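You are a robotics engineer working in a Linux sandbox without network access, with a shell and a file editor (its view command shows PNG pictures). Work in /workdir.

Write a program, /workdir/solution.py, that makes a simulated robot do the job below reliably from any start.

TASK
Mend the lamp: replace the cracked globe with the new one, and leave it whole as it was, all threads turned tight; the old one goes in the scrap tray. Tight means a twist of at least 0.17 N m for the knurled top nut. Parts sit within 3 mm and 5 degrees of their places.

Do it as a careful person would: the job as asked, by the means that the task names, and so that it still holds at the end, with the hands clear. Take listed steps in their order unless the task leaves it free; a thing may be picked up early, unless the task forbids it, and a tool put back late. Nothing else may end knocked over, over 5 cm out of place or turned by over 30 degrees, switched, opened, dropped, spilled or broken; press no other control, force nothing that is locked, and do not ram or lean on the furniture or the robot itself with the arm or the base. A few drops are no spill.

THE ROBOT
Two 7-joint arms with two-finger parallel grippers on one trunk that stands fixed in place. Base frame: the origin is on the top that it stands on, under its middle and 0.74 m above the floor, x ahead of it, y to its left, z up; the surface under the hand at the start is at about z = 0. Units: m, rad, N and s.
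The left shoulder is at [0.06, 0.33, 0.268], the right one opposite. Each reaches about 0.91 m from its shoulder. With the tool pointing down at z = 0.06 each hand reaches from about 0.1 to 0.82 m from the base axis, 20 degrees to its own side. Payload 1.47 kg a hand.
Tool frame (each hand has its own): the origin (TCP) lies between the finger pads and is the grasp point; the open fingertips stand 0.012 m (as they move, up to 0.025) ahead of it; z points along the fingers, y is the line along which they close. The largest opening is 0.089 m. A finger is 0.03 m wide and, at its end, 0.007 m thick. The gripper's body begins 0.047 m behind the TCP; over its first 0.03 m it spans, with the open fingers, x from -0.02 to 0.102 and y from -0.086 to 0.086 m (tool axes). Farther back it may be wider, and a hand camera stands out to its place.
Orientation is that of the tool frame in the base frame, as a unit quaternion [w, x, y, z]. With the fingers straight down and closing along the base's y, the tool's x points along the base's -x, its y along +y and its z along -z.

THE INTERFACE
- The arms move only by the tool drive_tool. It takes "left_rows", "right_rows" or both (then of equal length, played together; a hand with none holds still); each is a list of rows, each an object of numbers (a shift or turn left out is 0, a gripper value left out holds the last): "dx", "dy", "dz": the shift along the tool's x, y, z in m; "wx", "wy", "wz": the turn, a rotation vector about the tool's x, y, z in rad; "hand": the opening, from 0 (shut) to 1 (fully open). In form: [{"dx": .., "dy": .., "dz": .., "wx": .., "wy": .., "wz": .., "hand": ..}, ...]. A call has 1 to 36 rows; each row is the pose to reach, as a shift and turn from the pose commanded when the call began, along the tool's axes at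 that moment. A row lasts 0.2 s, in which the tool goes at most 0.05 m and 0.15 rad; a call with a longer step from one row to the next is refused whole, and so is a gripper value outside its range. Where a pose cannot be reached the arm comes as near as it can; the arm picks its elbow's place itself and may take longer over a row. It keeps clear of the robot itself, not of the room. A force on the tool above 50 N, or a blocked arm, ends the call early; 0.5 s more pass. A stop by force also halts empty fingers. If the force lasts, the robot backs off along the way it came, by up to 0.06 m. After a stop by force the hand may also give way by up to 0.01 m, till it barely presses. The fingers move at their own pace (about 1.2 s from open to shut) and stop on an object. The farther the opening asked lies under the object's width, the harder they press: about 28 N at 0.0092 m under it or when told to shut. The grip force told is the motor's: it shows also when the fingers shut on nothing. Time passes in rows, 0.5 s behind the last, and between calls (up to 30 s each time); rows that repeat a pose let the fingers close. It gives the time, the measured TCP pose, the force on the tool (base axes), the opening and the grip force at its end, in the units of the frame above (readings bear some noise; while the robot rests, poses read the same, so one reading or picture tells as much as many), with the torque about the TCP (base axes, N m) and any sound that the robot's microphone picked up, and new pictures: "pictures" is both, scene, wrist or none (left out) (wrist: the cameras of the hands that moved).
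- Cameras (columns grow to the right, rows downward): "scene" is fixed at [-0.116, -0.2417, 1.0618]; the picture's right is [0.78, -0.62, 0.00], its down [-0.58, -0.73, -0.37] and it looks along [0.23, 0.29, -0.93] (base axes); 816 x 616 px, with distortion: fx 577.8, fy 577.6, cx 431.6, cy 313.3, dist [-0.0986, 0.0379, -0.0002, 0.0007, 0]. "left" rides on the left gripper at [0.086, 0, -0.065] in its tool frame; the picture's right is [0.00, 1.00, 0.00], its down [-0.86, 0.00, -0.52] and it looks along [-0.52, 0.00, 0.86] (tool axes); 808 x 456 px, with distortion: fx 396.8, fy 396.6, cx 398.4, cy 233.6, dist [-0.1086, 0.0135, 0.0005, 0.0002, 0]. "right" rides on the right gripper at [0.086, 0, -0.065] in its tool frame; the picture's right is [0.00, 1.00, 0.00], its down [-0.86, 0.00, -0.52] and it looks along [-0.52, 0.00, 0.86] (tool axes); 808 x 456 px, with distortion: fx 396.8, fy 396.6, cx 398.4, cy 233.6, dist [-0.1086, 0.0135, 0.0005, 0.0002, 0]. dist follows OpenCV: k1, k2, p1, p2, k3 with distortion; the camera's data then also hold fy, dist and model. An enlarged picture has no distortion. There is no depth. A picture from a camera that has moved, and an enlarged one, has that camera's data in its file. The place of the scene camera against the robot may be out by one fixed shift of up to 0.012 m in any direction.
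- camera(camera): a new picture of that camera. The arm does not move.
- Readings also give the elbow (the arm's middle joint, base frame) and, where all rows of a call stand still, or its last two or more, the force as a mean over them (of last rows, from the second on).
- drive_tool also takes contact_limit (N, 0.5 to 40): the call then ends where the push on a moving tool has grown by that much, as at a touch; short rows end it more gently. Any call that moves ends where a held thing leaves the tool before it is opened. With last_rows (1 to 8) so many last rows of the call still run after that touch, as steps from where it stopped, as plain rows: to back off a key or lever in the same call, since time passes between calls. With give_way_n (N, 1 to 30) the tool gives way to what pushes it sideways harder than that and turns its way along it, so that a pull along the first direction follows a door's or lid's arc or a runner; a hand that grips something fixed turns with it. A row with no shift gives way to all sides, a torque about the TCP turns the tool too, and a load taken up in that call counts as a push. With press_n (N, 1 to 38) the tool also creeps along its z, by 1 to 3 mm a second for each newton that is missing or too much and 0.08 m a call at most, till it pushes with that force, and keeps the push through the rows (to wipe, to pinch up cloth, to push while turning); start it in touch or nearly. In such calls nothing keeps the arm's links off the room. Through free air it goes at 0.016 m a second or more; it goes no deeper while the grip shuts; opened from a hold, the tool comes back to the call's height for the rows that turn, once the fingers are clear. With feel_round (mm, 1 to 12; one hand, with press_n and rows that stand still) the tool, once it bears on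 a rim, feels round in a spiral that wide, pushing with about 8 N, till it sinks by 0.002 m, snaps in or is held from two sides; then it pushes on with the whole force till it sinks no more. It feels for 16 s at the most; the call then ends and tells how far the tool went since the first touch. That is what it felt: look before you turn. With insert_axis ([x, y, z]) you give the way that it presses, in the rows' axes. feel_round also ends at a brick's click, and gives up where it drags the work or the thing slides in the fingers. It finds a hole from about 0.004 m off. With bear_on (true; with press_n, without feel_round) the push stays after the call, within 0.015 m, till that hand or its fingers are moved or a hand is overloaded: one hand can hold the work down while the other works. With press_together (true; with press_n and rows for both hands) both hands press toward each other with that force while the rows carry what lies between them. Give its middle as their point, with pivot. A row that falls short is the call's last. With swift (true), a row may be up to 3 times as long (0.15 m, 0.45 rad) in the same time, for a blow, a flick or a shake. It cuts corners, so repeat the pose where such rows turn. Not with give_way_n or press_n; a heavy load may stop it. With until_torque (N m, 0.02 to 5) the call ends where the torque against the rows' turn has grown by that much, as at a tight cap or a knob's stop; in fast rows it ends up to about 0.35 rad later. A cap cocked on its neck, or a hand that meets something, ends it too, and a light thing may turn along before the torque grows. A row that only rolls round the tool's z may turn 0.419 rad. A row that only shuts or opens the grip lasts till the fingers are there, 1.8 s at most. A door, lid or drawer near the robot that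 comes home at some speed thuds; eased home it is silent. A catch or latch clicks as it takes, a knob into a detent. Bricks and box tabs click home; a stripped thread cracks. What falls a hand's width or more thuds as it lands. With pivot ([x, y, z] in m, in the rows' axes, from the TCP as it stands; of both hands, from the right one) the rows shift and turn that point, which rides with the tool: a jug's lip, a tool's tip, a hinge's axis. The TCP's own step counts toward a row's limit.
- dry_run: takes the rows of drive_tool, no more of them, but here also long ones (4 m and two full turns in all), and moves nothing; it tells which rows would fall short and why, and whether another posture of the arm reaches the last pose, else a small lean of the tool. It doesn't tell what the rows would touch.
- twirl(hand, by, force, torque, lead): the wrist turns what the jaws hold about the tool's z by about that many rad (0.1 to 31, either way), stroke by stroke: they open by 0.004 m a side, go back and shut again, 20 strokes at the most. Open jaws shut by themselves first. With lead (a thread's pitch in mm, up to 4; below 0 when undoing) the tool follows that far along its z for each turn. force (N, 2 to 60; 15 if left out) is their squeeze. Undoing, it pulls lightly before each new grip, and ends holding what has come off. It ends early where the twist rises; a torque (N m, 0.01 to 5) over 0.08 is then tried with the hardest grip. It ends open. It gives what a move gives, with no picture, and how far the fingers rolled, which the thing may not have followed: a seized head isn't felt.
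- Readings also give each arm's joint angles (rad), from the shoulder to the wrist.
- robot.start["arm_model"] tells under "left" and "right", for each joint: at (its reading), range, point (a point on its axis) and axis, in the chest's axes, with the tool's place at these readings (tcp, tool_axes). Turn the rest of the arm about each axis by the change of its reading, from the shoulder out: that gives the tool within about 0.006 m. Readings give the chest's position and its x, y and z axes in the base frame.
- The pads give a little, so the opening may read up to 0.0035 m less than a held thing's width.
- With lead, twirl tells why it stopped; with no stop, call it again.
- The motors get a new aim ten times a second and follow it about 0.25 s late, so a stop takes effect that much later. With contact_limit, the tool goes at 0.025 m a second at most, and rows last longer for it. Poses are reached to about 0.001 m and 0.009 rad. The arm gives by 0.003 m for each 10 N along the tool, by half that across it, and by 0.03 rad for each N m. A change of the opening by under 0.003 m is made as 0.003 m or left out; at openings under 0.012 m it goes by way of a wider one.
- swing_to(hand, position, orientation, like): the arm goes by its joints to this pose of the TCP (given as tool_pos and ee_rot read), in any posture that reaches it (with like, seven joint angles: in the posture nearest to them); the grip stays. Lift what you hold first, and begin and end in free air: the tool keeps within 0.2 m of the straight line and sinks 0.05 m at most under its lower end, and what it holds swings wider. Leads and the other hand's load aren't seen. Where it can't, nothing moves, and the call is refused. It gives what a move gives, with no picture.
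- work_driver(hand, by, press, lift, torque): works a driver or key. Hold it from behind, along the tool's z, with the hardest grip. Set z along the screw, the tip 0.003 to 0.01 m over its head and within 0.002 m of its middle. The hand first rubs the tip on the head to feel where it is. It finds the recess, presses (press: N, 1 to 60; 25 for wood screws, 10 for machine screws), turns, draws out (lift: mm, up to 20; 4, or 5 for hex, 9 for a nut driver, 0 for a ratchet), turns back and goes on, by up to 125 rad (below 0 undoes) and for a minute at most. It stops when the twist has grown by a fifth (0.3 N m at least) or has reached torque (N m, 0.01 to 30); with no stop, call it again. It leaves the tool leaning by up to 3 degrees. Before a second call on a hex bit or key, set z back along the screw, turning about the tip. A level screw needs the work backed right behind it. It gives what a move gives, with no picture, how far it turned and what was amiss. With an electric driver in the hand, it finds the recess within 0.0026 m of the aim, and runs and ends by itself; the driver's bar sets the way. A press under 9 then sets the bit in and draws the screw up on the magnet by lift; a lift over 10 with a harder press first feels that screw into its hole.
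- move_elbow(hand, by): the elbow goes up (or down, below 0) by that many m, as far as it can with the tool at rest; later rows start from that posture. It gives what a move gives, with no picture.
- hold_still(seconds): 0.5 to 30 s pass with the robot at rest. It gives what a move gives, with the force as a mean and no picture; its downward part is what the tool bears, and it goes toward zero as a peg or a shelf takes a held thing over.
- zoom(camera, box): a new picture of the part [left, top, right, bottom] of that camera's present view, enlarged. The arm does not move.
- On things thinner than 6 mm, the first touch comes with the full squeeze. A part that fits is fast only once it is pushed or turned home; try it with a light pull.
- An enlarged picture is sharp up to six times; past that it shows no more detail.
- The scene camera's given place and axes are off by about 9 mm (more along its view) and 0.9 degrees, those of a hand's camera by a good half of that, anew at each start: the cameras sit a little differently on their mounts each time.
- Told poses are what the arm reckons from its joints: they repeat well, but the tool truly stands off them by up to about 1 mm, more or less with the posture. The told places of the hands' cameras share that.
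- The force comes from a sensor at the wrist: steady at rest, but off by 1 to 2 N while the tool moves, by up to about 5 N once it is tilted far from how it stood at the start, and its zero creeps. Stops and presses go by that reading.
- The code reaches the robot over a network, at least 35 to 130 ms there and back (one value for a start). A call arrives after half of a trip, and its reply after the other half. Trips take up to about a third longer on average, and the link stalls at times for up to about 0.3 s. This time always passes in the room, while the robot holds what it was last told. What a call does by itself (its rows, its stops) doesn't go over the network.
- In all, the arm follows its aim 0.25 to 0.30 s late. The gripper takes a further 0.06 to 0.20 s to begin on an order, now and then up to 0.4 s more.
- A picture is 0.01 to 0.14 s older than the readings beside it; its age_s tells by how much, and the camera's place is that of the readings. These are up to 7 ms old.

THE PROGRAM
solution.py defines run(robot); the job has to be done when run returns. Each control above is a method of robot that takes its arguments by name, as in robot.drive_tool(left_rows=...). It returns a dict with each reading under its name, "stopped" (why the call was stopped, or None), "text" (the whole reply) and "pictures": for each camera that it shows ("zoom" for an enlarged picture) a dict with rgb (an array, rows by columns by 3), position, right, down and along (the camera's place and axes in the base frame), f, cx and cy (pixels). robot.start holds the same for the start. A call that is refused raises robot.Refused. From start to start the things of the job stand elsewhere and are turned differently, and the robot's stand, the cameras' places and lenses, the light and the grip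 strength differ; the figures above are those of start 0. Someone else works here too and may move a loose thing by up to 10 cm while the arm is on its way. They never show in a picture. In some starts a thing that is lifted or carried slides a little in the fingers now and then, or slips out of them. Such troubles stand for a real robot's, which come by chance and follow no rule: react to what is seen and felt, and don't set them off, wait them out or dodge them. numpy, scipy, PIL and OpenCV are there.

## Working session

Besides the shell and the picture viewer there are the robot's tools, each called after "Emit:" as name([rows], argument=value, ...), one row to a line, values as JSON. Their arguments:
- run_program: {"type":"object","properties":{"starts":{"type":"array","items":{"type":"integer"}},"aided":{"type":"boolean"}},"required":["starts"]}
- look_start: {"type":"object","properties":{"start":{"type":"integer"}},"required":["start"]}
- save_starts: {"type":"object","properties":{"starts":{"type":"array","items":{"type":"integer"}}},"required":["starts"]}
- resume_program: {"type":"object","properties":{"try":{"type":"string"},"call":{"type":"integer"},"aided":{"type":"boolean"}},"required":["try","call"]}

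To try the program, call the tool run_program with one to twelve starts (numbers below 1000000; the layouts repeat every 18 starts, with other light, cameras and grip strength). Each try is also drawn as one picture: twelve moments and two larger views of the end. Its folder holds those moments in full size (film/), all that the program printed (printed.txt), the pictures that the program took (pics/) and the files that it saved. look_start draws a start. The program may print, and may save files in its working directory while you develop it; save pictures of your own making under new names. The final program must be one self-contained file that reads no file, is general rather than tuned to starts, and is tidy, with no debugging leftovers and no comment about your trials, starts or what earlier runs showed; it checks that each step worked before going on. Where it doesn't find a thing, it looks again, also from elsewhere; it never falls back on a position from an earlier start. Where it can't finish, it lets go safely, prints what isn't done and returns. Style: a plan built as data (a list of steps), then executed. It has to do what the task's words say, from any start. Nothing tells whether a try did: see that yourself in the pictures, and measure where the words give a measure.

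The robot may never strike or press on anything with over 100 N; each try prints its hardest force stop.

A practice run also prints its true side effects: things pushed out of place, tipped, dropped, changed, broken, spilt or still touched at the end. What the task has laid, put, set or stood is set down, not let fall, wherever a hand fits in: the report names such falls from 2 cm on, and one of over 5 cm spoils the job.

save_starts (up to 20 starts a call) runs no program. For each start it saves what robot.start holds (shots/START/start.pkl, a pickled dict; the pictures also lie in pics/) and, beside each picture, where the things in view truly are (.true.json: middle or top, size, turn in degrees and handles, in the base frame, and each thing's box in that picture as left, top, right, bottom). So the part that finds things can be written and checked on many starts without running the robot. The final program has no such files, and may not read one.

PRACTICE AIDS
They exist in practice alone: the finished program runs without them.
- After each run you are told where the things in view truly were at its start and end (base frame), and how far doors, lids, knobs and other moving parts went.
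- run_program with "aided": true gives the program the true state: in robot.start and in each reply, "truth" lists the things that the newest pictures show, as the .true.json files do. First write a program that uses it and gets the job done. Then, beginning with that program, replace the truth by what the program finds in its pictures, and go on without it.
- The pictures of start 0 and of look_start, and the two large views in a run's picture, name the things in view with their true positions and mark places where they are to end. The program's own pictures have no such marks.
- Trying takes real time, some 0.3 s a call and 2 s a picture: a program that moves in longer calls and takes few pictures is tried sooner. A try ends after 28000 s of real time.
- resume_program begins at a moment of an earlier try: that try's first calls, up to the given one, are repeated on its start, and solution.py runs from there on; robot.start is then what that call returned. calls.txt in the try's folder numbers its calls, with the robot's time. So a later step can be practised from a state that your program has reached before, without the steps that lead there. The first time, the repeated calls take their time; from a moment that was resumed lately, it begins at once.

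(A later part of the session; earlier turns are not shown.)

```bash
cd /workdir; sed -n 312,412p src/j_work.py; cat src/h_arm.py; cat src/a_head.py
```

```text
    def stroke(self, arm, angle, press, **options):
        """Grips the nut and turns it along its thread; returns how far the hand rolled."""
        arm.shut_on('top nut')
        axes = arm.pose[1]
        arm.roll(angle, LEAD * angle + press, **options)
        rolled = roll_between(axes, arm.pose[1])
        self.undone -= rolled
        return rolled

    def shift_grip(self, arm, rolled, axes):
        """Lets the nut go after a stroke, and rolls the hand back to these axes."""
        grasp = self.nut_on_lamp().foot + PARTS['top nut'].grip * UP
        arm.set_jaws(NUT_CLEAR)
        arm.roll(-rolled, arm.aim[0][2] - grasp[2])
        arm.settle(grasp, axes)

    def unscrew(self, arm):
        """Turns the loosened nut till it is off its thread, and ends holding it."""
        axes = arm.aim[1]
        if self.undone >= WHOLE_THREAD:
            arm.shut_on('top nut')
            if self.comes_free(arm):
                return
        while self.undone < WHOLE_THREAD + 9:
            near_end = self.undone > WHOLE_THREAD - STROKE - 1
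            rolled = self.stroke(arm, -STROKE, -0.0005, until_torque=0.1) if near_end else self.stroke(arm, -STROKE, STROKE_PRESS)
            if near_end and self.comes_free(arm):
                self.undone = WHOLE_THREAD
                return
            self.shift_grip(arm, rolled, axes)
            if rolled > -STROKE / 2:
                raise Trouble('the top nut does not turn')
        self.undone = WHOLE_THREAD
        raise Trouble('the top nut does not come off')

    def start_thread(self, arm):
        """Turns the nut, which lies on the rod, till its thread holds."""
        arm.roll(STROKE, pauses=2, step=0.3, press_n=4, until_torque=0.08)
        if self.comes_free(arm):
            arm.hold(self.stack[-1], part_at('top nut', arm.pose[0] - PARTS['top nut'].grip * UP))
            self.restack(self.stack[:-1])
            raise Trouble('the thread did not take the top nut')
        self.undone = WHOLE_THREAD - STROKE

    # ---- putting

    def see_load(self, arm, view):
        """Measures how the part sits in the fingers."""
        thought, axes = arm.holding, arm.pose[1]
        body, _, found = fit([view], thought, [0.0005, 0.0015, 0.001, 0, 0, 0], (), FIRST_FIT[3:], axes=axes)
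        slid, _, slid_found = fit([view], thought, [0.004, 0.0015, 0.006, 0.005, 0.06, 0], (), FIRST_FIT, axes=axes)
        change = max(np.linalg.norm(slid.foot - thought.foot) / 0.0018, np.linalg.norm(slid.axis - thought.axis) / 0.03)
        if change > 1 and slid_found > found + 0.15:
            body, found = slid, slid_found
        if found > 0.35:
            arm.hold(arm.load, body)

    def bring_load(self, arm, foot, **options):
        """Moves the hand so that the held part stands upright with its foot there."""
        axes = arm.aim[1]
        lean = np.cross(axes @ arm.held.axis, UP)
        axes = turned(lean) @ axes if np.linalg.norm(lean) > 0.02 else axes
        return arm.drive(foot + arm.held.height / 2 * UP - axes @ arm.held.middle, axes, **options)

    def lower_load(self, arm, foot, entry):
        """Lowers the held part till it touches; returns how far it then stands above the foot given."""
        if not self.bring_load(arm, np.r_[foot[:2], entry + 0.005], step=0.005, contact_limit=5):
            if not self.bring_load(arm, foot - 0.01 * UP, step=0.002, contact_limit=3.5):
                return -np.inf
        return arm.holding.foot[2] - foot[2]

    def stand_on(self, arm, foot):
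        """Sets the held part down on a level place, feeling its way from above anything that could stand there."""
        name = arm.load
        self.bring_load(arm, foot + 0.09 * UP)
        if not -0.008 < self.lower_load(arm, foot, foot[2]) < 0.012:
            raise Trouble(f'the {name} does not come to stand where it should')
        self.things[name], arm.load = part_at(name, np.r_[arm.holding.foot[:2], foot[2]]), None
        arm.set_jaws(PARTS[name].opening)
        self.rise(arm)

    def set_aside(self, arms):
        """Stands the first arm's part on the bench, where the arms reach it. Larger parts choose their places first."""
        arm = arms[0]
        for name in self.stack[1:] + [arm.load]:
            if name not in self.spots:
                self.spots[name] = self.free_spot(name, arms, lambda arm, spot: self.bench_station(arm, name, spot, 'bench'))
        spot = self.spots.pop(arm.load)
        self.bad_spots.append(spot)
        self.travel(self.bench_station(arm, arm.load, spot, 'bench'))
        self.see_load(arm, self.look(arm.side, arm.holding))
        self.stand_on(arm, spot)
        self.bad_spots.pop()

    def put_in_tray(self, arm):
        view = self.look(arm.side, self.things['tray'])
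        self.see_load(arm, view)
        self.sight(arm, 'tray', view)
        name = arm.load
        self.stand_on(arm, self.things['tray'].foot + TRAY_FLOOR * UP)

# ---------------------------------------------------------------- an arm

FULL_OPENING = 0.089
GIVE = 0.0006  # how far the commanded pose lies beyond the tool for each newton of a press
ROW_KEYS = ('dx', 'dy', 'dz', 'wx', 'wy', 'wz')


class Slipped(Trouble):
    """The shut fingers are empty."""


class Refusal(Trouble):
    """The robot would not make a move."""


class Arm:
    """Moves one arm, and keeps the name of the part it last shut on (gripped) and of the one it carries (load),
    with that one's body in the tool frame (held)."""

    def __init__(self, robot, readings, side):
        self.robot, self.readings, self.side = robot, readings, side
        self.chain = Chain(robot.start, side)
        self.aim, self.opening = self.pose, self.width
        self.gripped, self.load, self.held, self.shunned = None, None, None, []

    def reading(self, name):
        return np.array(self.readings[f'{self.side}_{name}'], float)

    @property
    def pose(self):
        return self.reading('tool_pos'), Rotation.from_quat(np.roll(self.reading('ee_rot'), -1)).as_matrix()

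    @property
    def posture(self):
        return self.reading('joint angles')

    @property
    def width(self):
        return float(self.reading('grip_width'))

    @property
    def has_lost(self):
        return self.opening == 0 and self.width < PARTS[self.gripped].width - 0.006

    @property
    def holding(self):
        position, axes = self.pose
        return part_at(self.load, position + axes @ self.held.foot, axes @ self.held.axis)

    def hold(self, name, body):
        position, axes = self.pose
        self.load, self.held = name, part_at(name, (body.foot - position) @ axes, body.axis @ axes)

    def extra_balls(self):
        return np.vstack([finger_balls(self.width)] + ([body_balls(self.held)] if self.load else []))

    def bulk(self):
        centres, radii, link = self.chain.bulk(self.posture[None], self.extra_balls())
        return np.c_[centres[0], radii], link

    def call(self, control, way=UP, **arguments):
        """Makes a call and keeps track of the commanded pose (aim), which a stop leaves on the line of the way.
        Tells whether a limit asked for ended it."""
        try:
            reply = getattr(self.robot, control)(**arguments)
        except self.robot.Refused as refusal:
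            raise Refusal(f'the {self.side} arm refused a move: {refusal}')
        self.readings.update(reply)
        (position, axes), (wanted, wanted_axes), stopped = self.pose, self.aim, reply['stopped'] or ''
        if 'measured' in stopped:
            self.aim = self.pose
        elif stopped or 'press_n' in arguments:
            depth = GIVE * max(self.reading('ft_force')[2], 0) * ('press_n' in arguments)
            self.aim = (wanted + way * (way @ (position - wanted)) - depth * UP,
                        wanted_axes @ turned(roll_between(wanted_axes, axes) * UP))
        if self.has_lost:
            raise Slipped(f'the {self.gripped} is not in the fingers')
        if stopped and 'asked' not in stopped:
            raise Trouble(f'the {self.side} arm was stopped: {stopped}')
        return bool(stopped)

    def play(self, moves, **options):
        """Plays rows of shifts and turns from the commanded pose."""
        rows = [dict(zip(ROW_KEYS, map(float, move)), hand=self.opening / FULL_OPENING) for move in moves]
        position, axes = self.aim
        shift = axes @ moves[-1][:3]
        self.aim = position + shift, axes @ turned(moves[-1][3:])
        return self.call('drive_tool', unit(shift) if shift.any() else UP, **{f'{self.side}_rows': rows}, **options)

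    def check_arrival(self):
        (position, axes), (wanted, wanted_axes) = self.pose, self.aim
        if np.linalg.norm(position - wanted) > 0.006 or np.linalg.norm(axes - wanted_axes) > 0.07:
            self.aim = self.pose
            self.shunned.append(self.posture)
            raise Trouble(f'the {self.side} arm fell short')
        if abs(position[2] - wanted[2]) > 0.0012:
            self.aim = np.r_[wanted[:2], position[2]], wanted_axes

    def drive(self, position, axes=None, step=0.04, **options):
        start, start_axes = self.aim
        turn = Rotation.from_matrix(start_axes.T @ (start_axes if axes is None else axes)).as_rotvec()
        count = int(min(36, 1 + max(np.linalg.norm(position - start) / step, np.linalg.norm(turn) / 0.13)))
        stopped = self.play(np.outer(np.arange(1, count + 1) / count, np.r_[(position - start) @ start_axes, turn]),
                            **options)
        if not options:
            self.check_arrival()
        return stopped

    def rise_to(self, height, **options):
        return self.drive(np.r_[self.aim[0][:2], height], **options)

    def settle(self, position, axes):
        """Corrects the free hand if it measures far from the pose given."""
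        if np.linalg.norm(self.pose[0] - position) > 0.0012 or np.linalg.norm(self.pose[1] - axes) > 0.025:
            self.aim = self.pose
            self.drive(position, axes)

    def roll(self, angle, advance=0.0, pauses=0, step=0.4, **options):
        """Rolls about the tool's z and advances along it, after some rows at rest."""
        shares = np.r_[np.zeros(pauses), np.linspace(0, 1, int(abs(angle) / step) + 2)[1:]]
        return self.play(np.outer(shares, [0, 0, advance, 0, 0, angle]), **options)

    def bear(self, force, turn=0.0):
        """A small step that brings the force on the gripping tool toward the one given, with a roll."""
        shift = (self.reading('ft_force') - force) * GIVE * [0.2, 0.2, 0.6]
        shift -= 0.3 * shift[2] * unit((self.chain.base - self.aim[0]) * [1, 1, 0])
        self.play([np.r_[shift @ self.aim[1], 0, 0, turn]])

    def set_jaws(self, opening):
        self.opening = opening
        self.play(np.zeros((1, 6)))

    def shut_on(self, name):
        self.gripped = name
        self.set_jaws(0.0)
        if abs(self.width - PARTS[name].width) > 0.004:
            raise Trouble(f'the fingers did not shut well on the {name}')

    def swing(self, goal):
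        """Goes by the joints, in pieces along which the tool neither strays nor sinks much."""
        line = np.linspace(self.posture, goal, 25)
        places, axes = self.chain.pose(line)
        first, longest = 0, len(line)
        while first < len(line) - 1:
            for last in range(min(first + longest, len(line) - 1), first, -1):
                piece = places[first:last + 1]
                stray = piece - np.linspace(piece[0], piece[-1], len(piece))
                if np.linalg.norm(stray, axis=1).max() < 0.12 and piece[:, 2].min() > piece[[0, -1], 2].min() - 0.03:
                    break
            quaternion = np.roll(Rotation.from_matrix(axes[last]).as_quat(), 1)
            try:
                self.call('swing_to', hand=self.side, position=places[last].tolist(), orientation=quaternion.tolist(),
                          like=line[last].tolist())
            except Refusal:
                longest = (last - first) // 2
                if longest > 2:
                    continue
                self.shunned.append(line[last])
                raise
            self.aim, first = (places[last], axes[last]), last
            self.check_arrival()
            planned, taken = self.chain.bulk(np.array([line[last], self.posture]), finger_balls(self.width))[0]
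            if np.linalg.norm(taken - planned, axis=1).max() > 0.05 or abs(self.posture - line[last]).max() > 1:
                raise Trouble(f'the {self.side} arm took another posture than planned')
"""Mend the lamp: strip it, swap the cracked globe for the new one, and build it up again."""
import itertools
from collections import namedtuple
from contextlib import suppress

import cv2
import numpy as np
from scipy import ndimage
from scipy.sparse.csgraph import dijkstra
from scipy.spatial.transform import Rotation

SIDEWAYS, UP = np.eye(3)[1:]
DOWNWARD = np.diag([-1.0, 1.0, -1.0])
CIRCLE = np.array([(np.cos(a), np.sin(a)) for a in np.arange(20) * np.pi / 10])


class Trouble(Exception):
    """A step did not work out as it should."""


def unit(v):
    return v / np.linalg.norm(v, axis=-1, keepdims=True)


def turned(rotvec):
    return Rotation.from_rotvec(rotvec).as_matrix()


def roll_between(axes, other_axes):
    turn = np.swapaxes(axes, -1, -2) @ other_axes
    return np.arctan2(turn[..., 1, 0], turn[..., 0, 0])


def wrapped(angle):
    return (angle + np.pi) % (2 * np.pi) - np.pi


def facing(headings, slants):
    """The axes of a hand that points down, is turned to each heading and then leans about its closing line."""
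    return turned(np.outer(headings, UP)) @ DOWNWARD @ turned(np.outer(slants, SIDEWAYS))


def apart(a, b):
    """How far two places are from each other, seen from above."""
    return np.linalg.norm((a - b)[..., :2], axis=-1)


def ramp(x, low, high):
    return np.clip((x - low) / (high - low), 0, 1)


def frame_of(axis):
    """Three axes as columns, the last along the given one."""
    first = unit(np.cross([0, 1, 0] if abs(axis[1]) < 0.9 else [1, 0, 0], axis))
    return np.column_stack([first, np.cross(axis, first), axis])


def fingertip(width):
    """How far the fingertips stand ahead of the TCP at this opening."""
    return np.sqrt(0.055 ** 2 - (width / 2 - 0.009) ** 2) - 0.030
```

```bash
cd /workdir; cat src/b_shapes.py; cat dev/ev.py; cat dev/dbg.py; cat dev/ed.py
```

```text
# ---------------------------------------------------------------- shapes

WOOD, GREEN, BRASS, SLATE, GLASS, AMBER, BLUE, STEEL = range(8)


class Solid:
    """A body of revolution. Its outline is (radius, height) in mm, anticlockwise; creases are corners that show."""

    def __init__(self, colour, outline, creases=()):
        self.colour = colour
        self.r, self.z = np.array(outline, float).T / 1000
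        self.radius, self.height, self.bore = self.r.max(), self.z.max(), self.r.min()
        self.crease = np.isin(np.arange(len(outline)), creases)
        self.dr, self.dz = np.roll(self.r, -1) - self.r, np.roll(self.z, -1) - self.z
        section = np.zeros((int(self.height * 4000) + 5, int(self.radius * 4000) + 5), np.uint8)
        cv2.fillPoly(section, [np.round(np.c_[self.r, self.z] * 4000 + [0, 2]).astype(np.int32)], 1)
        self.section = cv2.erode(section, np.ones((5, 5), np.uint8)).astype(bool)

    def holds(self, points):
        row = np.clip(points[..., 2] * 4000 + 2.5, 0, self.section.shape[0] - 1).astype(int)
        column = np.minimum(np.hypot(points[..., 0], points[..., 1]) * 4000 + 0.5, self.section.shape[1] - 1)
        return self.section[row, column.astype(int)]

    def edges(self, eye):
        """Points and tangents of the lines that an eye sees on it, all in its own frame."""
        reach, bearing = np.hypot(eye[0], eye[1]), np.arctan2(eye[1], eye[0])
        points, tangents = [], []
        for i in np.flatnonzero(self.r > 0.001):
            angle = np.linspace(0, 2 * np.pi, int(24 + 1200 * self.r[i]), endpoint=False)
            before, after = (self.dz[k] * (reach * np.cos(angle - bearing) - self.r[i])
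                             > self.dr[k] * (eye[2] - self.z[i]) for k in (i - 1, i))
            angle = angle[(before | after) if self.crease[i] else (before != after)]
            points.append(np.c_[self.r[i] * np.cos(angle), self.r[i] * np.sin(angle), self.z[i] + 0 * angle])
            tangents.append(np.c_[-np.sin(angle), np.cos(angle), 0 * angle])
        for i in np.flatnonzero((self.dz > 0.001) & (self.r > 0.001)):
            graze = (self.r[i] + self.dr[i] / self.dz[i] * (eye[2] - self.z[i])) / max(reach, 1e-6)
            count = int(1 + np.hypot(self.dr[i], self.dz[i]) / 0.004)
            for angle in bearing + np.array([1, -1]) * np.arccos(graze) if abs(graze) < 1 else ():
                flat = np.array([np.cos(angle), np.sin(angle), 0])
                side = self.dr[i] * flat + self.dz[i] * UP
                points.append(self.r[i] * flat + self.z[i] * UP + np.outer((np.arange(count) + 0.5) / count, side))
                tangents.append(np.tile(unit(side), (count, 1)))
        return np.vstack(points), np.vstack(tangents)


class Body:
    """Solids that move as one, each as (solid, height of its foot), with the place of the foot and the axis."""

    def __init__(self, solids, foot, axis=UP):
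        self.solids, self.foot, self.axis = solids, np.array(foot, float), np.array(axis, float)
        self.radius = max(solid.radius for solid, _ in solids)
        self.height = max(solid.height + lift for solid, lift in solids)
        self.colour = solids[0][0].colour
        self.hollow = min(solid.bore for solid, _ in solids) > 0.01

    @property
    def middle(self):
        return self.foot + self.axis * self.height / 2

    @property
    def bottom(self):
        solid = self.solids[0][0]
        return self.foot[2] + np.min(solid.z * self.axis[2] - solid.r * np.linalg.norm(self.axis[:2]))

    def moved(self, shift, turn=(0, 0, 0)):
        axis = turned(turn) @ self.axis if np.any(turn) else self.axis
        return Body(self.solids, self.middle + shift - axis * self.height / 2, axis)

    def resting_on(self, floor):
        return self.moved((floor - self.bottom) * UP)

    def either_end(self):
        """The ways to take it: a plain tube is the same from both ends, so it is never upside down."""
        both = [self, Body(self.solids, self.foot + self.height * self.axis, -self.axis)]
        return [body for body in both if body.axis[2] > -0.5] if self.hollow else [self]

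    def hides(self, points, eye):
        """Which of the points it hides from the eye."""
        axes = frame_of(self.axis)
        start, way = (points - self.foot) @ axes, unit(eye - points) @ axes
        steps = np.cumsum(np.linspace(0.0005, 0.004, 120))
        path = start[:, None] + way[:, None] * steps[:, None]
        return np.any([solid.holds(path - lift * UP).any(1) for solid, lift in self.solids], 0)

    def edges(self, eye):
        """Points, tangents, outward directions and colours of its lines."""
        axes = frame_of(self.axis)
        found = []
        for solid, lift in self.solids:
            points, tangents = solid.edges((eye - self.foot) @ axes - lift * UP)
            outward = points - UP * solid.height / 2
            found.append(((points + lift * UP) @ axes.T + self.foot, tangents @ axes.T, outward @ axes.T,
                          np.full(len(points), solid.colour)))
        return [np.concatenate(column) for column in zip(*found)]

    def rings(self, radii, heights):
        ring = CIRCLE @ frame_of(self.axis)[:, :2].T
        return self.foot + np.multiply.outer(radii, ring) + np.multiply.outer(heights, self.axis)[:, None]

    def gaps(self, points):
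        """How far the points are from the cylinders that hold its solids."""
        along = (points - self.foot) @ self.axis
        aside = np.linalg.norm(points - self.foot - along[..., None] * self.axis, axis=-1)
        return np.min([np.hypot(np.maximum(aside - solid.radius, 0), along - np.clip(along, lift, lift + solid.height))
                       for solid, lift in self.solids], 0)

    def mouths(self):
        return self.rings([self.solids[0][0].bore] * 2, [0, self.height])

    def patches(self):
        """Convex sets of points that draw it from the foot up, each with its colour."""
        for solid, lift in self.solids:
            rings = self.rings(solid.r, solid.z + lift)
            for i in np.flatnonzero(solid.dz > 0):
                yield solid.colour, rings[i:i + 2].reshape(-1, 3)


class Tray(Body):
    """The scrap tray, as a block turned by a yaw."""
    axis, radius, height, hollow, colour = UP, 0.107, 0.04, False, BLUE

    def __init__(self, foot, yaw):
        self.foot, self.yaw = np.array(foot, float), yaw

    def moved(self, shift, turn=(0, 0, 0)):
        return Tray(self.foot + shift, self.yaw + turn[2])

    def beyond(self, points):
        """How far the points lie outside its walls, seen from above."""
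        return (abs((points - self.foot) @ turned(self.yaw * UP))[..., :2] - (0.082, 0.062)).max(-1)

    def gaps(self, points):
        return np.hypot(np.maximum(abs(self.beyond(points)) - 0.003, 0), np.maximum(points[..., 2] - self.height, 0))

    def patches(self):
        corners = np.array(list(itertools.product((-0.084, 0.084), (-0.064, 0.064), (0, self.height))))
        yield BLUE, self.foot + corners @ turned(self.yaw * UP).T


TANK = Solid(GREEN, [(0, 0), (60, 0), (60, 32), (56.5, 45), (44, 55), (20, 63), (0, 63)])
GALLERY = Solid(BRASS, [(0, 0), (20, 0), (20, 26.5), (35, 26.5), (35, 39), (32, 39), (32, 31), (0, 31)], (4, 5))
ROD = Solid(STEEL, [(0, 0), (3, 0), (3, 127), (1.6, 130.5), (0, 130.5)])
GLOBE = [(26, 0), (29, 0), (29, 80), (26, 80)]
NEW_GLOBE, OLD_GLOBE = Solid(GLASS, GLOBE, (2, 3)), Solid(AMBER, GLOBE, (2, 3))
SHADE = Solid(GREEN, [(3.8, 0), (59, 0), (59, 1.2), (22, 27), (22, 43), (3.8, 43)], (4, 5))
COWL = Solid(SLATE, [(3.8, 0), (27, 0), (27, 8.9), (10, 14), (3.8, 14)], (2, 4))
NUT = Solid(BRASS, [(0, 8), (3, 8), (3, 0), (11.7, 0), (12.1, 0.4), (12.1, 11.5), (9.2, 15.8), (5, 18.3), (0, 18.8)], (2, 3, 5))


# Heights of a part's foot on the lamp (seat), where it first meets the lamp on its way down (entry), how far over
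# its seat it may seem to stand and yet be home (leeway), and the height of the TCP over its foot (grip);
# the width that the jaws read on it, and the opening to go round it with.
Part = namedtuple('Part', 'solid seat entry leeway grip width opening')
PARTS = {
    'cracked globe': Part(OLD_GLOBE, 0.094, 0.103, 0.003, 0.088, 0.057, 0.089),
    'new globe': Part(NEW_GLOBE, 0.094, 0.103, 0.003, 0.088, 0.057, 0.089),
    'shade': Part(SHADE, 0.157, 0.185, 0.006, 0.0527, 0.0435, 0.068),
    'cowl': Part(COWL, 0.200, 0.2245, 0.006, 0.024, 0.0528, 0.074),
    'top nut': Part(NUT, 0.214, 0.2245, 0.0017, 0.0278, 0.024, 0.045),
}
ROD_TIP, THREAD_START, THREAD_PITCH, TRAY_FLOOR = 0.2245, 0.2201, 0.001, 0.004


def lamp_with(names, foot):
    return Body([(TANK, 0), (GALLERY, 0.063), (ROD, 0.094)] + [PARTS[name][:2] for name in names], foot)


def part_at(name, foot, axis=UP):
    return Body([(PARTS[name].solid, 0)], foot, axis)


def part_lying(name, place, tilt, heading):
    """The part as it rests on a place, with its axis tilted from upright toward a heading."""
    return part_at(name, place).moved(0, turned(heading * UP) @ SIDEWAYS * tilt).resting_on(place[2])

import sys,re,glob
# condensed event log: python3 dev/ev.py RUN [first last]
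f=glob.glob(f'/workdir/runs/{sys.argv[1]}*/log.txt')[0]; a,b=(int(x) for x in (sys.argv[2:4] or (0,9999)))
n=0; on=False; out=[]
for l in open(f):
    m=re.match(r'  #(\d+)',l)
    if m: n=int(m[1])
    if l.startswith('INJECT') or 'not in the fingers' in l: on=True
    if l.startswith('===='): on=False
    if not (on and a<=n<=b): continue
    l=l.rstrip()
    if m:
        t=' '.join(x for x in re.findall(r'<[^>]*>',l) if not x.startswith('<leaf'))
        if 'STOP' in l and 'asked' not in l: t+=' '+l[l.index('STOP'):][:60]
        if not t: continue
        l=f'#{n} {t}'
    elif l.startswith(' travel'): l='T'+l.split()[1][0]+l.split()[3].split('.')[0]
    elif l.startswith('    fit') or l.startswith(' recover') or l.startswith(' retrieve'): continue
    elif l.startswith('    poses'): l=' '.join(l.split(' ')[:4+5+9])
    l=l.strip()
    if out and l[:1]=='T' and len(l)<8: out[-1]+=' '+l
    else: out.append(l)
print('\n'.join(x[:200] for x in out))


# ================================================================ DEV ONLY
import pickle, time, traceback
import builtins, resource
_log = open('log.txt', 'a', buffering=1) if not __name__ == '__main__' else None
def print(*a, **k):
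    builtins.print(*a, **k, file=_log)
    if _log and a and str(a[0])[:1] not in ' =': builtins.print(*a, **k)
np.set_printoptions(precision=4, suppress=True, linewidth=200)
_S = {'n': 0, 'truth': {}, 'pic': 0, 't': 0}
def _v(x, k=1e3, p=1): return '[' + ' '.join(f'%.{p}f' % (k * a) for a in np.ravel(x)) + ']'
_short = {'new globe': 'new', 'lamp shade': 'shade', 'vent cowl': 'cowl', 'knurled top nut': 'nut', 'cracked globe': 'old', 'scrap tray': 'tray', 'lamp leaflet': 'leaf', 'lamp tank': 'tank'}
class _Proxy:
    def __init__(s, r): s.r = r; s.start = r.start; s.Refused = r.Refused; s.truth(r.start)
    def truth(s, rep):
        out = ''
        for t in rep.get('truth') or []:
            if 'centre' not in t: continue
            if t['centre'][2] < -0.2: raise RuntimeError('DEV: a part has left the bench')
            n = _short.get(t['name'], t['name']); new = (t['centre'], t['yaw'], t['tilt']); old = _S['truth'].get(n)
            if old is None or np.abs(np.subtract(new[0], old[0])).max() > 0.0015 or abs(new[2] - old[2]) > 1 or (n in ('tank', 'tray', 'leaf') and abs(new[1] - old[1]) > 1):
                out += f' <{n} {_v(new[0], p=0)} y{new[1]:.0f} t{new[2]}>'; _S['truth'][n] = new
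        return out
    def __getattr__(s, name):
        def f(**kw):
            try: rep = getattr(s.r, name)(**kw)
            except s.r.Refused as e: print('   REFUSED', name, e); raise
            _S['n'] += 1; _S['t'] = rep.get('time', _S['t']); _S['last'] = s.truth(rep)
            if name in ('camera', 'zoom'): print(f"  #{_S['n']} {name} {kw}{_S['last']}")
            return rep
        return f
_call = Arm.call
def _dcall(self, control, way=UP, **kw):
    aim = self.aim if control != 'swing_to' else (np.array(kw['position']), Rotation.from_quat(np.roll(kw['orientation'], -1)).as_matrix())
    try: return _call(self, control, way, **kw)
    finally:
        p, R = self.pose; rows = kw.get(self.side + '_rows')
        opt = {k[:7]: v for k, v in kw.items() if k in ('contact_limit', 'press_n', 'until_torque', 'give_way_n')}
        extra = [l for l in self.readings['text'].split('\n') if any(w in l for w in ('sound', 'thud', 'click', 'crack', 'short', 'slid'))]
        print(f"  #{_S['n']} t{_S['t']:.0f} {self.side[0]} {control[:5] + (' %.1f rolled %s' % (kw['by'], self.readings.get('fingers rolled')) if control == 'twirl' else '') if rows is None else 'rows%d wz%.2f' % (len(rows), rows[-1]['wz'])} {opt or ''} p{_v(p)} e{_v(p - aim[0])} r{_v(Rotation.from_matrix(R @ aim[1].T).as_rotvec(), p=0)} w{self.width * 1e3:.1f}/{float(self.reading('gripper_force')):.0f} F{_v(self.reading('ft_force'), 1)} T{self.reading('ft_torque')[2]:.2f} q{_v(self.posture, 1, 2)}"
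              + (f" like{_v(kw['like'], 1, 2)}" if control == 'swing_to' and np.abs(self.posture - kw['like']).max() > 0.05 else '') + (f" STOP {self.readings['stopped'][:150]}" if self.readings['stopped'] else '') + _S.get('last', ''), *extra)
Arm.call = _dcall
_fit = fit; _H = []
import sys
_names = {id(TANK): 'lamp', id(NEW_GLOBE): 'new', id(OLD_GLOBE): 'old', id(SHADE): 'shade', id(COWL): 'cowl', id(NUT): 'nut', id(ROD): 'rod'}
def fit(views, body, slack, others=(), reaches=(8, 5, 2.5, 2, 1.5), mount=None, axes=np.eye(3)):
    out = _fit(views, body, slack, others, reaches, mount, axes)
    if sys._getframe(1).f_code.co_name in ('<genexpr>', 'rest_fit'): return out
    print(f"    fit {_names[id(body.solids[0][0])]} v{[getattr(v, 'number', 0) for v in views]} foot{_v(out[0].foot)} d{_v((out[0].middle - body.middle) @ axes)} tilt{_v(out[0].axis[:2], p=0)} found {out[2]:.2f}" + (f' mount{_v(out[1])}' if mount is not None else ''))
    return out
_rest_fit = rest_fit
def rest_fit(views, body):
    _H.append(_rest_fit(views, body)); out = _H[-1]
    if len(_H) == len(REST_POSES):
        print(f"    poses {_names[id(body.solids[0][0])]} v{[getattr(v, 'number', 0) for v in views]}", *[f'{f:.2f}@{_v(b.middle, p=0)}t{np.degrees(np.arccos(np.clip(b.axis[2], -1, 1))):.0f}h{np.degrees(np.arctan2(b.axis[1], b.axis[0])):.0f}' for f, b in sorted(_H, key=lambda r: -r[0])[:6]]); _H.clear()
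    return out
_search = search
def search(views, bodies, reach):
    out = _search(views, bodies, reach)
    print(f"    search {type(bodies[0]).__name__ if isinstance(bodies[0], Tray) else _names[id(bodies[0].solids[0][0])]} v{[getattr(v, 'number', 0) for v in views]} {reach}:", *[f'{s:.2f}{_v(b.foot[:2], p=0)}' for s, b in out[:3]])
    return out
_look = Workshop.look
def _dlook(self, camera, focus=None, picture=None):
    picture = picture or self.robot.camera(camera=camera)['pictures'][camera]
    view = _look(self, camera, focus, picture); view.number = _S['pic']; _S['pic'] += 1
    pickle.dump(dict(picture=picture, camera=camera, mount=self.mounts.get(camera), clear=np.packbits(view.clear), roomy=np.packbits(view.roomy), stack=list(self.stack), call=_S['n'],
                     things={k: (b.foot, getattr(b, 'yaw', b.axis)) for k, b in self.things.items()}, truth=dict(_S['truth']),
                     arms={a.side: (a.pose, a.width, a.posture, a.load, a.load and (a.held.foot, a.held.axis)) for a in self.arms}), open(f'view_{view.number:03d}.pkl', 'wb'))
    return view
Workshop.look = _dlook
def _trace(cls, name):
    f = getattr(cls, name)
    def g(self, *a, **k):
        print(f' {name}', *[x if isinstance(x, str) else f'{x.arm.side} cost {x.cost:.1f}' if isinstance(x, Station) else x.side if isinstance(x, Arm) else '' for x in a])
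        return f(self, *a, **k)
    setattr(cls, name, g)
for _n in ('travel', 'hunt', 'calibrate', 'take', 'set_aside', 'put_in_tray', 'put_on_lamp', 'wrench', 'unscrew', 'recover', 'retrieve', 'locate', 'pinch', 'lay_down', 'drag', 'go_round'): _trace(Job, _n)

import sys, types, os, copy
if os.path.exists('/workdir/dev/inject.py'): exec(open('/workdir/dev/inject.py').read())
_mod = sys.modules['lampdev'] = types.ModuleType('lampdev')
for _c in (Job, Arm, Chain, Body, Tray, View, Room): _c.__module__ = 'lampdev'; setattr(_mod, _c.__name__, _c)
_solids = [TANK, GALLERY, ROD, NEW_GLOBE, OLD_GLOBE, SHADE, COWL, NUT]
class _P(pickle.Pickler):
    def persistent_id(s, o):
        if isinstance(o, _Proxy): return 'robot'
        if isinstance(o, Solid): return _solids.index(o)
def _dump(job, k):
    j = copy.copy(job); j.views = []
    for v in job.views:
        v = copy.copy(v); v.rgb = v.tones = None; v.colours = {WOOD: (v.colours[WOOD] > .5)}; j.views.append(v)
    job.readings.pop('pictures', None)
    _P(open(f'state_{k}_call{_S["n"]}.pkl', 'wb')).dump((j, _S, k))
def _wrap(k, step):
    def g(job, *a):
        if _S.get('step') != k:
            _S['step'] = k; print(f'==== step {k} {PLAN[k - _S.get("skip", 0)][0]} at call {_S["n"]}')
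            if k: _dump(job, k)
        return step(job, *a)
    return g
PLAN[:] = [(e[0], _wrap(k, e[1])) + e[2:] for k, e in enumerate(PLAN)]
_run = run
def run(robot):
    t = time.time(); proxy = _Proxy(robot)
    try:
        if 'arm_model' not in robot.start or robot.start['time'] > 0:
            class U(pickle.Unpickler):
                def persistent_load(s, i): return proxy if i == 'robot' else _solids[i]
            first, *hook = open('/workdir/dev/resume.txt').read().strip().split('\n')
            job, S, k = U(open(first, 'rb')).load()
            for key, value in dict(astray={}, mirages=[]).items(): job.__dict__.setdefault(key, value)
            job.readings.update(robot.start); _S['job'] = None
            _S.update(S); _S['skip'] = k; _S['step'] = None; del PLAN[:k]
            exec('\n'.join(hook), globals(), dict(job=job, robot=robot))
            Job.__new__ = lambda c, *a: job if a else object.__new__(c); Job.__init__ = lambda s, r: None
        _run(proxy)
    except Exception: print(traceback.format_exc())
    print('real', round(time.time() - t), 'cpu', round(time.process_time()), 'sim', _S['t'], 'pics', _S['pic'], 'MB', resource.getrusage(0).ru_maxrss // 1024)
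def sub(f,a,b,n=1):
    f='/workdir/src/'+[x for x in __import__('os').listdir('/workdir/src') if x.startswith(f)][0]
    s=open(f).read(); assert s.count(a)>=1,(f,a); open(f,'w').write(s.replace(a,b,n))
def between(f,a,b,new):
    f='/workdir/src/'+[x for x in __import__('os').listdir('/workdir/src') if x.startswith(f)][0]
    s=open(f).read(); i=s.index(a); j=s.index(b,i) if b else len(s); open(f,'w').write(s[:i]+new+s[j:])
```

```bash
cd /workdir; cp -r src dev/src_v8; ls runs | tail -30; f=$(ls -d runs/053_start51*); echo $f; awk '/^  #500 /{p=1} /^  #580 /{p=0} p' $f/log.txt | sed 's/ q\[[^]]*\]//' | cut -c1-230
```

```text
049_start84
049_start85
050_start102
050_start103
050_start86
050_start88
050_start90
050_start91
050_start95
050_start99
052_start100
052_start103
052_start106
052_start107
052_start113
052_start117
052_start120
052_start121
052_start138
052_start139
052_start92
052_start93
053_start50
053_start51
053_start52
053_start53
053_start54
053_start81
053_start85
054_start52
runs/053_start51
  #500 t979 r swing  p[310.4 111.6 400.2] e[-0.1 0.3 0.2] r[4 -1 2] w45.2/0 F[0.4 1.1 1.6] T0.00
  #501 t980 r swing  p[405.8 76.5 340.2] e[0.3 -0.5 0.2] r[5 5 4] w45.2/0 F[0.5 1.4 1.3] T0.00
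  #502 camera {'camera': 'right'}
    fit nut v[92] foot[405.1 77.0 0.4] d[-0.4 0.0 0.0] tilt[-0 -0] found 0.90
  #503 t983 r rows8 wz0.00  p[405.0 77.2 58.7] e[-0.1 0.2 -0.5] r[-1 -2 2] w45.2/0 F[0.7 1.3 1.6] T0.00
  #504 camera {'camera': 'right'}
    fit nut v[93] foot[404.9 76.9 0.4] d[-0.2 -0.0 0.0] tilt[-0 -0] found 0.83
  #505 t985 r rows7 wz0.00 {'contact': 5} p[405.1 76.6 27.9] e[0.2 -0.3 -0.3] r[-2 -0 -1] w44.8/0 F[0.4 1.1 1.8] T0.01
  #506 t986 r rows1 wz0.00  p[404.7 77.0 28.3] e[-0.2 0.1 0.1] r[0 -2 2] w24.0/28 F[0.4 1.2 1.9] T0.00
  #507 t989 r rows8 wz-0.00  p[405.1 76.5 340.0] e[0.2 -0.4 -0.0] r[-2 -0 -1] w24.0/28 F[0.5 1.2 0.8] T0.00 <nut [405 77 321] y41 t0>
 travel right cost 3.3
  #508 t993 r swing  p[509.5 -93.1 334.7] e[0.2 -0.4 0.3] r[4 -1 2] w24.0/28 F[0.3 0.9 1.0] T0.00 <nut [508 -95 316] y-22 t9>
  #509 t995 r swing  p[537.2 -184.9 399.8] e[-0.2 0.9 -0.2] r[3 -2 1] w24.0/27 F[0.3 1.3 1.0] T0.00 <nut [537 -185 381] y-51 t0>
  #510 t997 r swing  p[437.8 -200.1 340.2] e[0.5 0.8 0.2] r[-4 -3 3] w24.0/28 F[0.4 1.2 1.1] T0.00 like[-0.13 -0.30 0.39 2.00 0.11 1.42 -2.03] <nut [438 -200 322] y-36 t0>
 put_on_lamp right
  #511 t998 r rows2 wz0.00  p[445.6 -210.0 272.6] e[0.8 0.2 0.3] r[-4 -3 3] w24.0/28 F[0.6 1.2 1.1] T0.01 <nut [445 -210 254] y-36 t0>
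  #512 camera {'camera': 'right'}
    fit nut v[94] foot[445.5 -210.6 245.1] d[-0.1 -0.4 -0.3] tilt[-3 4] found 0.62
    fit nut v[94] foot[445.2 -210.0 246.8] d[0.9 -0.3 -2.0] tilt[-25 31] found 0.92
    fit lamp v[94] foot[437.7 -201.1 0.0] d[0.4 -0.1 0.0] tilt[-0 -0] found 0.63
  #513 t999 r rows1 wz-0.00  p[439.0 -202.0 271.0] e[0.3 -0.1 0.7] r[-1 1 3] w24.0/28 F[0.2 1.2 1.3] T0.01 <nut [439 -202 252] y-36 t2>
  #514 t1001 r rows4 wz0.00 {'contact': 5} p[439.4 -201.6 255.5] e[0.7 0.3 0.2] r[2 2 3] w24.0/28 F[0.4 1.2 1.3] T0.02 <nut [439 -201 237] y-36 t2>
  #515 t1002 r rows10 wz-0.00 {'contact': 3.5} p[439.1 -201.7 251.9] e[0.4 0.2 16.0] r[0 3 3] w24.0/28 F[-0.3 1.3 2.0] T0.02 STOP stopped in row 4 (right hand): the force on the tool changed by as much as was asked; the commanded 
  #516 t1004 r rows9 wz0.00 {'press_n': 6} p[438.9 -201.2 251.0] e[0.2 0.7 -0.9] r[3 4 0] w24.0/28 F[-2.0 1.5 4.7] T0.02
  #517 t1005 r rows1 wz0.00  p[439.2 -201.4 257.3] e[0.5 0.5 1.3] r[2 2 0] w24.0/28 F[0.4 0.9 1.0] T0.00 <nut [439 -201 239] y-36 t2>
  #518 camera {'camera': 'right'}
    fit nut v[95] foot[438.1 -200.5 231.5] d[0.0 0.1 0.0] tilt[2 -2] found 0.95
    fit nut v[95] foot[438.2 -200.5 231.5] d[-0.0 0.1 0.0] tilt[-0 0] found 0.92
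  #519 t1006 r rows1 wz0.00 {'contact': 5} p[439.4 -201.4 254.9] e[0.7 0.5 -0.4] r[2 2 0] w24.0/28 F[0.4 1.3 1.1] T0.01 <nut [439 -201 236] y-36 t2>
  #520 t1007 r rows10 wz0.00 {'contact': 3.5} p[439.2 -201.4 251.6] e[0.5 0.5 15.7] r[0 3 0] w24.0/28 F[-0.3 1.1 2.0] T0.00 STOP stopped in row 3 (right hand): the force on the tool changed by as much as was asked; the commanded p
  #521 t1010 r rows9 wz0.00 {'press_n': 6} p[438.8 -201.0 250.7] e[0.1 0.9 -0.9] r[0 3 0] w24.0/28 F[-2.1 0.8 5.4] T0.00
  #522 t1011 r rows1 wz-0.00  p[439.2 -201.2 257.3] e[0.5 0.7 1.6] r[2 2 0] w24.0/27 F[0.4 1.1 1.6] T0.01 <nut [439 -201 239] y-36 t2>
  #523 camera {'camera': 'right'}
    fit nut v[96] foot[438.3 -200.2 231.8] d[-0.0 0.2 -0.3] tilt[2 -2] found 0.97
    fit nut v[96] foot[438.3 -200.2 231.8] d[-0.0 0.2 -0.3] tilt[-0 0] found 0.87
  #524 t1012 r rows1 wz0.00 {'contact': 5} p[440.4 -200.9 255.0] e[0.3 1.1 -0.0] r[2 2 0] w24.0/28 F[0.3 1.3 1.3] T0.01 <nut [440 -200 236] y-36 t2>
  #525 t1013 r rows10 wz0.00 {'contact': 3.5} p[440.6 -201.8 252.2] e[0.5 0.2 16.6] r[2 2 0] w24.0/28 F[0.1 1.0 2.3] T0.01 STOP stopped in row 4 (right hand): the force on the tool changed by as much as was asked; the commanded po
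  #526 t1015 r rows9 wz0.00 {'press_n': 6} p[440.7 -201.8 252.2] e[0.6 0.2 -0.0] r[2 2 0] w24.0/27 F[-1.2 0.7 6.2] T0.01
  #527 t1016 r rows1 wz0.00  p[439.8 -201.7 259.2] e[-0.3 0.3 2.0] r[0 3 0] w24.0/28 F[0.4 1.0 1.0] T0.00 <nut [440 -201 241] y-36 t3>
  #528 camera {'camera': 'right'}
    fit nut v[97] foot[438.8 -200.9 233.7] d[-0.1 -0.2 -0.0] tilt[3 -0] found 0.87
    fit nut v[97] foot[438.9 -201.1 233.5] d[-0.3 -0.2 0.2] tilt[3 -1] found 0.89
  #529 t1017 r rows2 wz-0.00 {'contact': 5} p[436.9 -201.2 255.6] e[-0.1 0.6 0.6] r[2 2 0] w24.0/28 F[0.5 1.1 1.1] T0.01 <nut [437 -201 237] y-36 t3>
  #530 t1019 r rows10 wz-0.00 {'contact': 3.5} p[437.2 -201.0 248.3] e[0.2 0.8 12.7] r[0 3 0] w24.0/28 F[1.6 2.6 1.7] T0.00 STOP stopped in row 5 (right hand): the force on the tool changed by as much as was asked; the commanded p
  #531 t1021 r rows9 wz0.00 {'press_n': 6} p[437.3 -200.9 248.3] e[0.3 0.9 0.0] r[-1 1 -3] w24.0/28 F[-0.7 1.9 5.8] T-0.02
  #532 t1022 r rows1 wz0.00  p[438.3 -200.6 257.5] e[1.3 1.2 4.2] r[3 -5 3] w23.2/28 F[0.5 1.3 3.2] T-0.01 <new [435 -201 134] y77 t180> <shade [435 -200 179] y-68 t0> <cowl [435 -201 207] y-143 t0> <nut [438 -200 238] y-29 t1> <t
  #533 camera {'camera': 'right'}
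    fit nut v[98] foot[437.2 -199.8 231.4] d[0.2 -0.3 0.6] tilt[-5 -3] found 0.70
    fit nut v[98] foot[437.2 -199.8 231.5] d[0.4 -0.3 0.5] tilt[-23 19] found 0.97
  #534 t1024 r rows1 wz-0.00 {'contact': 5} p[437.9 -199.9 253.3] e[-0.1 0.6 -2.3] r[2 2 2] w23.2/28 F[0.6 1.4 1.5] T0.01 <nut [438 -199 234] y-29 t0>
  #535 t1025 r rows10 wz-0.00 {'contact': 3.5} p[437.9 -199.9 253.3] e[-0.1 0.6 17.1] r[0 3 3] w23.2/28 F[0.0 1.2 2.3] T0.02 STOP stopped in row 3 (right hand): the force on the tool changed by as much as was asked; the commanded 
  #536 t1027 r rows9 wz0.00 {'press_n': 6} p[437.7 -200.0 253.2] e[-0.3 0.5 -0.1] r[2 2 -1] w23.2/27 F[-0.1 1.2 4.5] T0.00
  #537 t1028 r rows1 wz-0.00  p[437.0 -200.0 259.1] e[-1.0 0.5 0.9] r[2 2 0] w23.2/28 F[0.3 1.2 0.9] T0.00 <nut [437 -200 240] y-29 t0>
  #538 camera {'camera': 'right'}
    fit nut v[99] foot[436.0 -199.1 233.3] d[-0.1 0.3 -0.2] tilt[2 -2] found 0.70
    fit nut v[99] foot[436.2 -199.3 233.1] d[-0.1 0.4 -0.1] tilt[-17 20] found 0.94
  #539 t1029 r rows1 wz0.00 {'contact': 5} p[439.1 -203.0 256.8] e[-0.5 0.2 1.5] r[2 2 0] w23.2/28 F[0.5 1.1 1.1] T0.01 <nut [439 -202 237] y-29 t0>
  #540 t1030 r rows10 wz0.00 {'contact': 3.5} p[439.3 -203.1 253.3] e[-0.3 0.1 17.4] r[2 2 0] w23.2/28 F[0.5 1.2 2.2] T0.01 STOP stopped in row 4 (right hand): the force on the tool changed by as much as was asked; the commanded p
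  #541 t1033 r rows9 wz0.00 {'press_n': 6} p[439.0 -203.1 253.2] e[-0.6 0.1 -0.1] r[2 2 0] w23.2/28 F[-0.5 1.0 6.3] T0.01
  #542 t1034 r rows1 wz0.00  p[438.9 -203.1 259.4] e[-0.7 0.1 1.2] r[0 3 1] w23.2/28 F[0.5 1.3 1.0] T0.01 <nut [438 -203 240] y-29 t0>
  #543 camera {'camera': 'right'}
    fit nut v[100] foot[437.6 -202.4 233.5] d[0.1 -0.3 0.1] tilt[3 -0] found 0.69
    fit nut v[100] foot[437.6 -202.4 233.6] d[0.3 -0.3 -0.1] tilt[-17 24] found 0.97
  #544 t1034 r rows1 wz0.00 {'contact': 5} p[438.1 -203.4 257.3] e[-0.4 0.3 2.1] r[5 1 -2] w23.2/28 F[0.5 1.3 1.3] T0.02 <nut [437 -202 238] y-29 t2>
  #545 t1036 r rows10 wz-0.00 {'contact': 3.5} p[438.1 -203.4 253.3] e[-0.4 0.3 17.5] r[2 -0 -0] w23.2/28 F[0.8 1.1 2.2] T0.02 STOP stopped in row 4 (right hand): the force on the tool changed by as much as was asked; the commande
  #546 t1038 r rows9 wz0.00 {'press_n': 6} p[438.4 -203.4 253.3] e[-0.1 0.3 0.0] r[2 -0 -0] w23.2/28 F[-0.8 0.9 6.3] T0.02
  #547 t1039 r rows1 wz-0.00  p[438.2 -203.6 259.9] e[-0.3 0.1 1.6] r[2 -0 -0] w23.2/28 F[0.4 1.2 1.1] T0.01 <nut [437 -203 240] y-29 t2>
  #548 camera {'camera': 'right'}
    fit nut v[101] foot[436.3 -202.1 233.7] d[0.1 -0.0 0.5] tilt[-0 -2] found 0.92
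    fit nut v[101] foot[436.4 -202.3 233.5] d[0.0 -0.1 0.6] tilt[-5 4] found 0.92
  #549 t1040 r rows2 wz-0.00 {'contact': 5} p[439.4 -200.9 256.0] e[-1.1 0.3 0.3] r[2 -0 -0] w23.2/28 F[0.4 1.3 1.1] T0.01 <nut [439 -200 237] y-29 t2>
  #550 t1042 r rows10 wz-0.00 {'contact': 3.5} p[439.9 -201.0 253.4] e[-0.6 0.2 17.1] r[2 -0 -0] w23.2/28 F[0.0 1.0 2.3] T0.02 STOP stopped in row 4 (right hand): the force on the tool changed by as much as was asked; the commande
  #551 t1044 r rows9 wz0.00 {'press_n': 6} p[440.2 -201.0 253.4] e[-0.3 0.2 0.0] r[4 -1 -0] w23.2/28 F[-0.6 0.9 5.5] T0.02
  #552 t1045 r rows1 wz-0.00  p[439.5 -200.9 259.1] e[-1.0 0.3 0.7] r[2 -0 -0] w23.2/27 F[0.4 1.2 1.3] T0.01 <nut [439 -200 240] y-29 t2>
  #553 camera {'camera': 'right'}
    fit nut v[102] foot[437.8 -199.4 233.2] d[-0.1 0.2 -0.3] tilt[-0 -2] found 0.97
    fit nut v[102] foot[438.0 -199.6 233.1] d[-0.3 0.2 -0.2] tilt[-4 3] found 0.97
  #554 t1046 r rows1 wz-0.00 {'contact': 5} p[442.0 -201.8 256.1] e[-0.5 0.7 0.7] r[5 1 -0] w23.2/28 F[0.4 1.1 1.2] T0.02 <nut [441 -201 237] y-29 t2>
  #555 t1047 r rows10 wz0.00 {'contact': 3.5} p[442.1 -201.9 253.1] e[-0.4 0.6 17.1] r[2 -0 -0] w23.2/28 F[0.1 1.1 2.2] T0.02 STOP stopped in row 4 (right hand): the force on the tool changed by as much as was asked; the commanded
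  #556 t1050 r rows9 wz0.00 {'press_n': 6} p[442.4 -201.8 253.0] e[-0.1 0.7 -0.1] r[2 -0 -0] w23.2/27 F[-1.3 0.8 7.7] T0.03
  #557 t1050 r rows1 wz-0.00  p[441.1 -201.9 260.0] e[-1.4 0.6 2.0] r[2 -0 -0] w23.2/28 F[0.4 1.1 1.2] T0.02 <nut [441 -201 241] y-29 t2>
  #558 camera {'camera': 'right'}
    fit nut v[103] foot[439.8 -200.3 234.2] d[-0.1 0.4 -0.1] tilt[-0 -2] found 0.84
    fit nut v[103] foot[440.0 -200.5 233.9] d[-0.3 0.4 0.1] tilt[-6 5] found 0.84
  #559 t1052 r rows2 wz-0.00 {'contact': 5} p[435.0 -201.8 255.3] e[-0.8 0.8 -0.0] r[2 -0 -0] w23.2/28 F[0.6 1.0 1.2] T0.02 <nut [434 -201 236] y-29 t2>
  #560 t1053 r rows10 wz0.00 {'contact': 3.5} p[435.5 -202.1 249.0] e[-0.3 0.5 13.1] r[2 -0 -0] w23.2/28 F[0.5 1.2 2.3] T0.02 STOP stopped in row 5 (right hand): the force on the tool changed by as much as was asked; the commanded
  #561 t1056 r rows9 wz0.00 {'press_n': 6} p[435.4 -202.1 249.0] e[-0.4 0.5 0.0] r[4 -1 -0] w23.2/28 F[1.4 1.2 5.2] T0.02
  #562 t1056 r rows1 wz0.00  p[435.8 -201.4 255.6] e[-0.0 1.2 1.6] r[7 -5 -0] w23.2/28 F[0.5 1.4 2.6] T0.02 <new [432 -202 134] y77 t180> <shade [432 -201 179] y-68 t0> <cowl [432 -202 207] y-143 t0> <nut [435 -200 237] y-28 t0> <
  #563 camera {'camera': 'right'}
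    fit nut v[104] foot[434.5 -199.9 230.2] d[-0.1 -0.2 -0.4] tilt[-5 -7] found 0.75
    fit nut v[104] foot[434.7 -200.3 230.0] d[-0.4 -0.3 -0.2] tilt[-19 12] found 0.86
  #564 t1057 r rows1 wz-0.00 {'contact': 5} p[438.1 -198.5 254.2] e[-1.0 0.7 -0.7] r[2 -0 -0] w23.2/27 F[0.6 1.4 1.2] T0.02 <nut [437 -197 235] y-28 t0>
  #565 t1058 r rows10 wz0.00 {'contact': 3.5} p[438.2 -198.6 253.4] e[-0.9 0.6 17.9] r[2 -0 -0] w23.2/29 F[0.3 1.1 2.2] T0.02 STOP stopped in row 3 (right hand): the force on the tool changed by as much as was asked; the commanded
  #566 t1061 r rows9 wz0.00 {'press_n': 6} p[438.5 -198.5 253.4] e[-0.6 0.7 0.0] r[2 -0 -0] w23.2/27 F[-1.0 1.0 6.2] T0.01
  #567 t1062 r rows1 wz0.00  p[438.3 -198.6 259.7] e[-0.8 0.6 1.3] r[2 -0 -0] w23.2/28 F[0.4 1.1 1.3] T0.02 <nut [438 -198 240] y-28 t0>
  #568 camera {'camera': 'right'}
    fit nut v[105] foot[436.7 -197.2 233.8] d[0.1 -0.1 0.5] tilt[-0 -2] found 0.66
    fit nut v[105] foot[437.0 -197.4 233.5] d[0.1 0.0 0.7] tilt[-19 21] found 0.92
  #569 t1063 r rows2 wz0.00 {'contact': 5} p[438.8 -205.7 256.1] e[-0.7 0.4 0.5] r[-0 -3 -0] w23.2/28 F[0.3 1.2 1.4] T0.02 <nut [438 -204 237] y-28 t1>
  #570 t1064 r rows10 wz-0.00 {'contact': 3.5} p[438.9 -205.4 253.3] e[-0.6 0.7 17.1] r[-2 -2 2] w23.2/27 F[0.3 1.1 2.3] T0.04 STOP stopped in row 4 (right hand): the force on the tool changed by as much as was asked; the commande
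  #571 t1067 r rows9 wz0.00 {'press_n': 6} p[438.8 -205.5 253.3] e[-0.7 0.6 0.0] r[-1 -4 -0] w23.2/28 F[1.1 1.6 5.5] T0.03
  #572 t1067 r rows1 wz0.00  p[437.9 -205.7 258.0] e[-1.6 0.4 -0.3] r[-2 -2 -0] w23.2/28 F[0.7 1.3 1.4] T0.03 <nut [437 -204 239] y-28 t1>
  #573 camera {'camera': 'right'}
    fit nut v[106] foot[436.5 -203.8 232.2] d[-0.1 0.3 -0.3] tilt[-2 2] found 0.84
    fit nut v[106] foot[436.5 -203.9 232.2] d[-0.2 0.3 -0.3] tilt[-6 7] found 0.89
  #574 t1068 r rows2 wz-0.00 {'contact': 5} p[441.3 -200.3 255.8] e[-0.4 0.8 0.5] r[-1 -4 -0] w23.2/28 F[0.2 1.2 1.5] T0.02 <nut [440 -199 236] y-28 t1>
  #575 t1070 r rows10 wz0.00 {'contact': 3.5} p[441.0 -200.2 253.1] e[-0.7 0.9 17.2] r[-2 -2 -0] w23.2/28 F[0.1 1.2 2.4] T0.02 STOP stopped in row 4 (right hand): the force on the tool changed by as much as was asked; the commande
  #576 t1072 r rows9 wz0.00 {'press_n': 6} p[440.6 -200.3 253.1] e[-1.1 0.8 0.0] r[-1 -4 -0] w23.2/28 F[1.5 1.6 4.4] T0.02
  #577 t1073 r rows1 wz0.00  p[440.1 -200.6 258.9] e[-1.6 0.5 0.8] r[-2 -2 -0] w23.2/28 F[0.4 1.3 1.2] T0.02 <nut [439 -199 240] y-28 t1>
  #578 camera {'camera': 'right'}
    fit nut v[107] foot[438.6 -198.6 232.8] d[0.1 0.1 0.3] tilt[-2 2] found 0.84
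    fit nut v[107] foot[438.9 -198.8 232.4] d[-0.2 0.1 0.7] tilt[-7 9] found 0.87
  #579 t1074 r rows2 wz0.00 {'contact': 5} p[435.4 -204.3 256.9] e[-1.2 0.7 1.3] r[-1 -4 -2] w23.2/28 F[0.3 1.3 1.3] T0.02 <nut [434 -203 238] y-28 t1>
```

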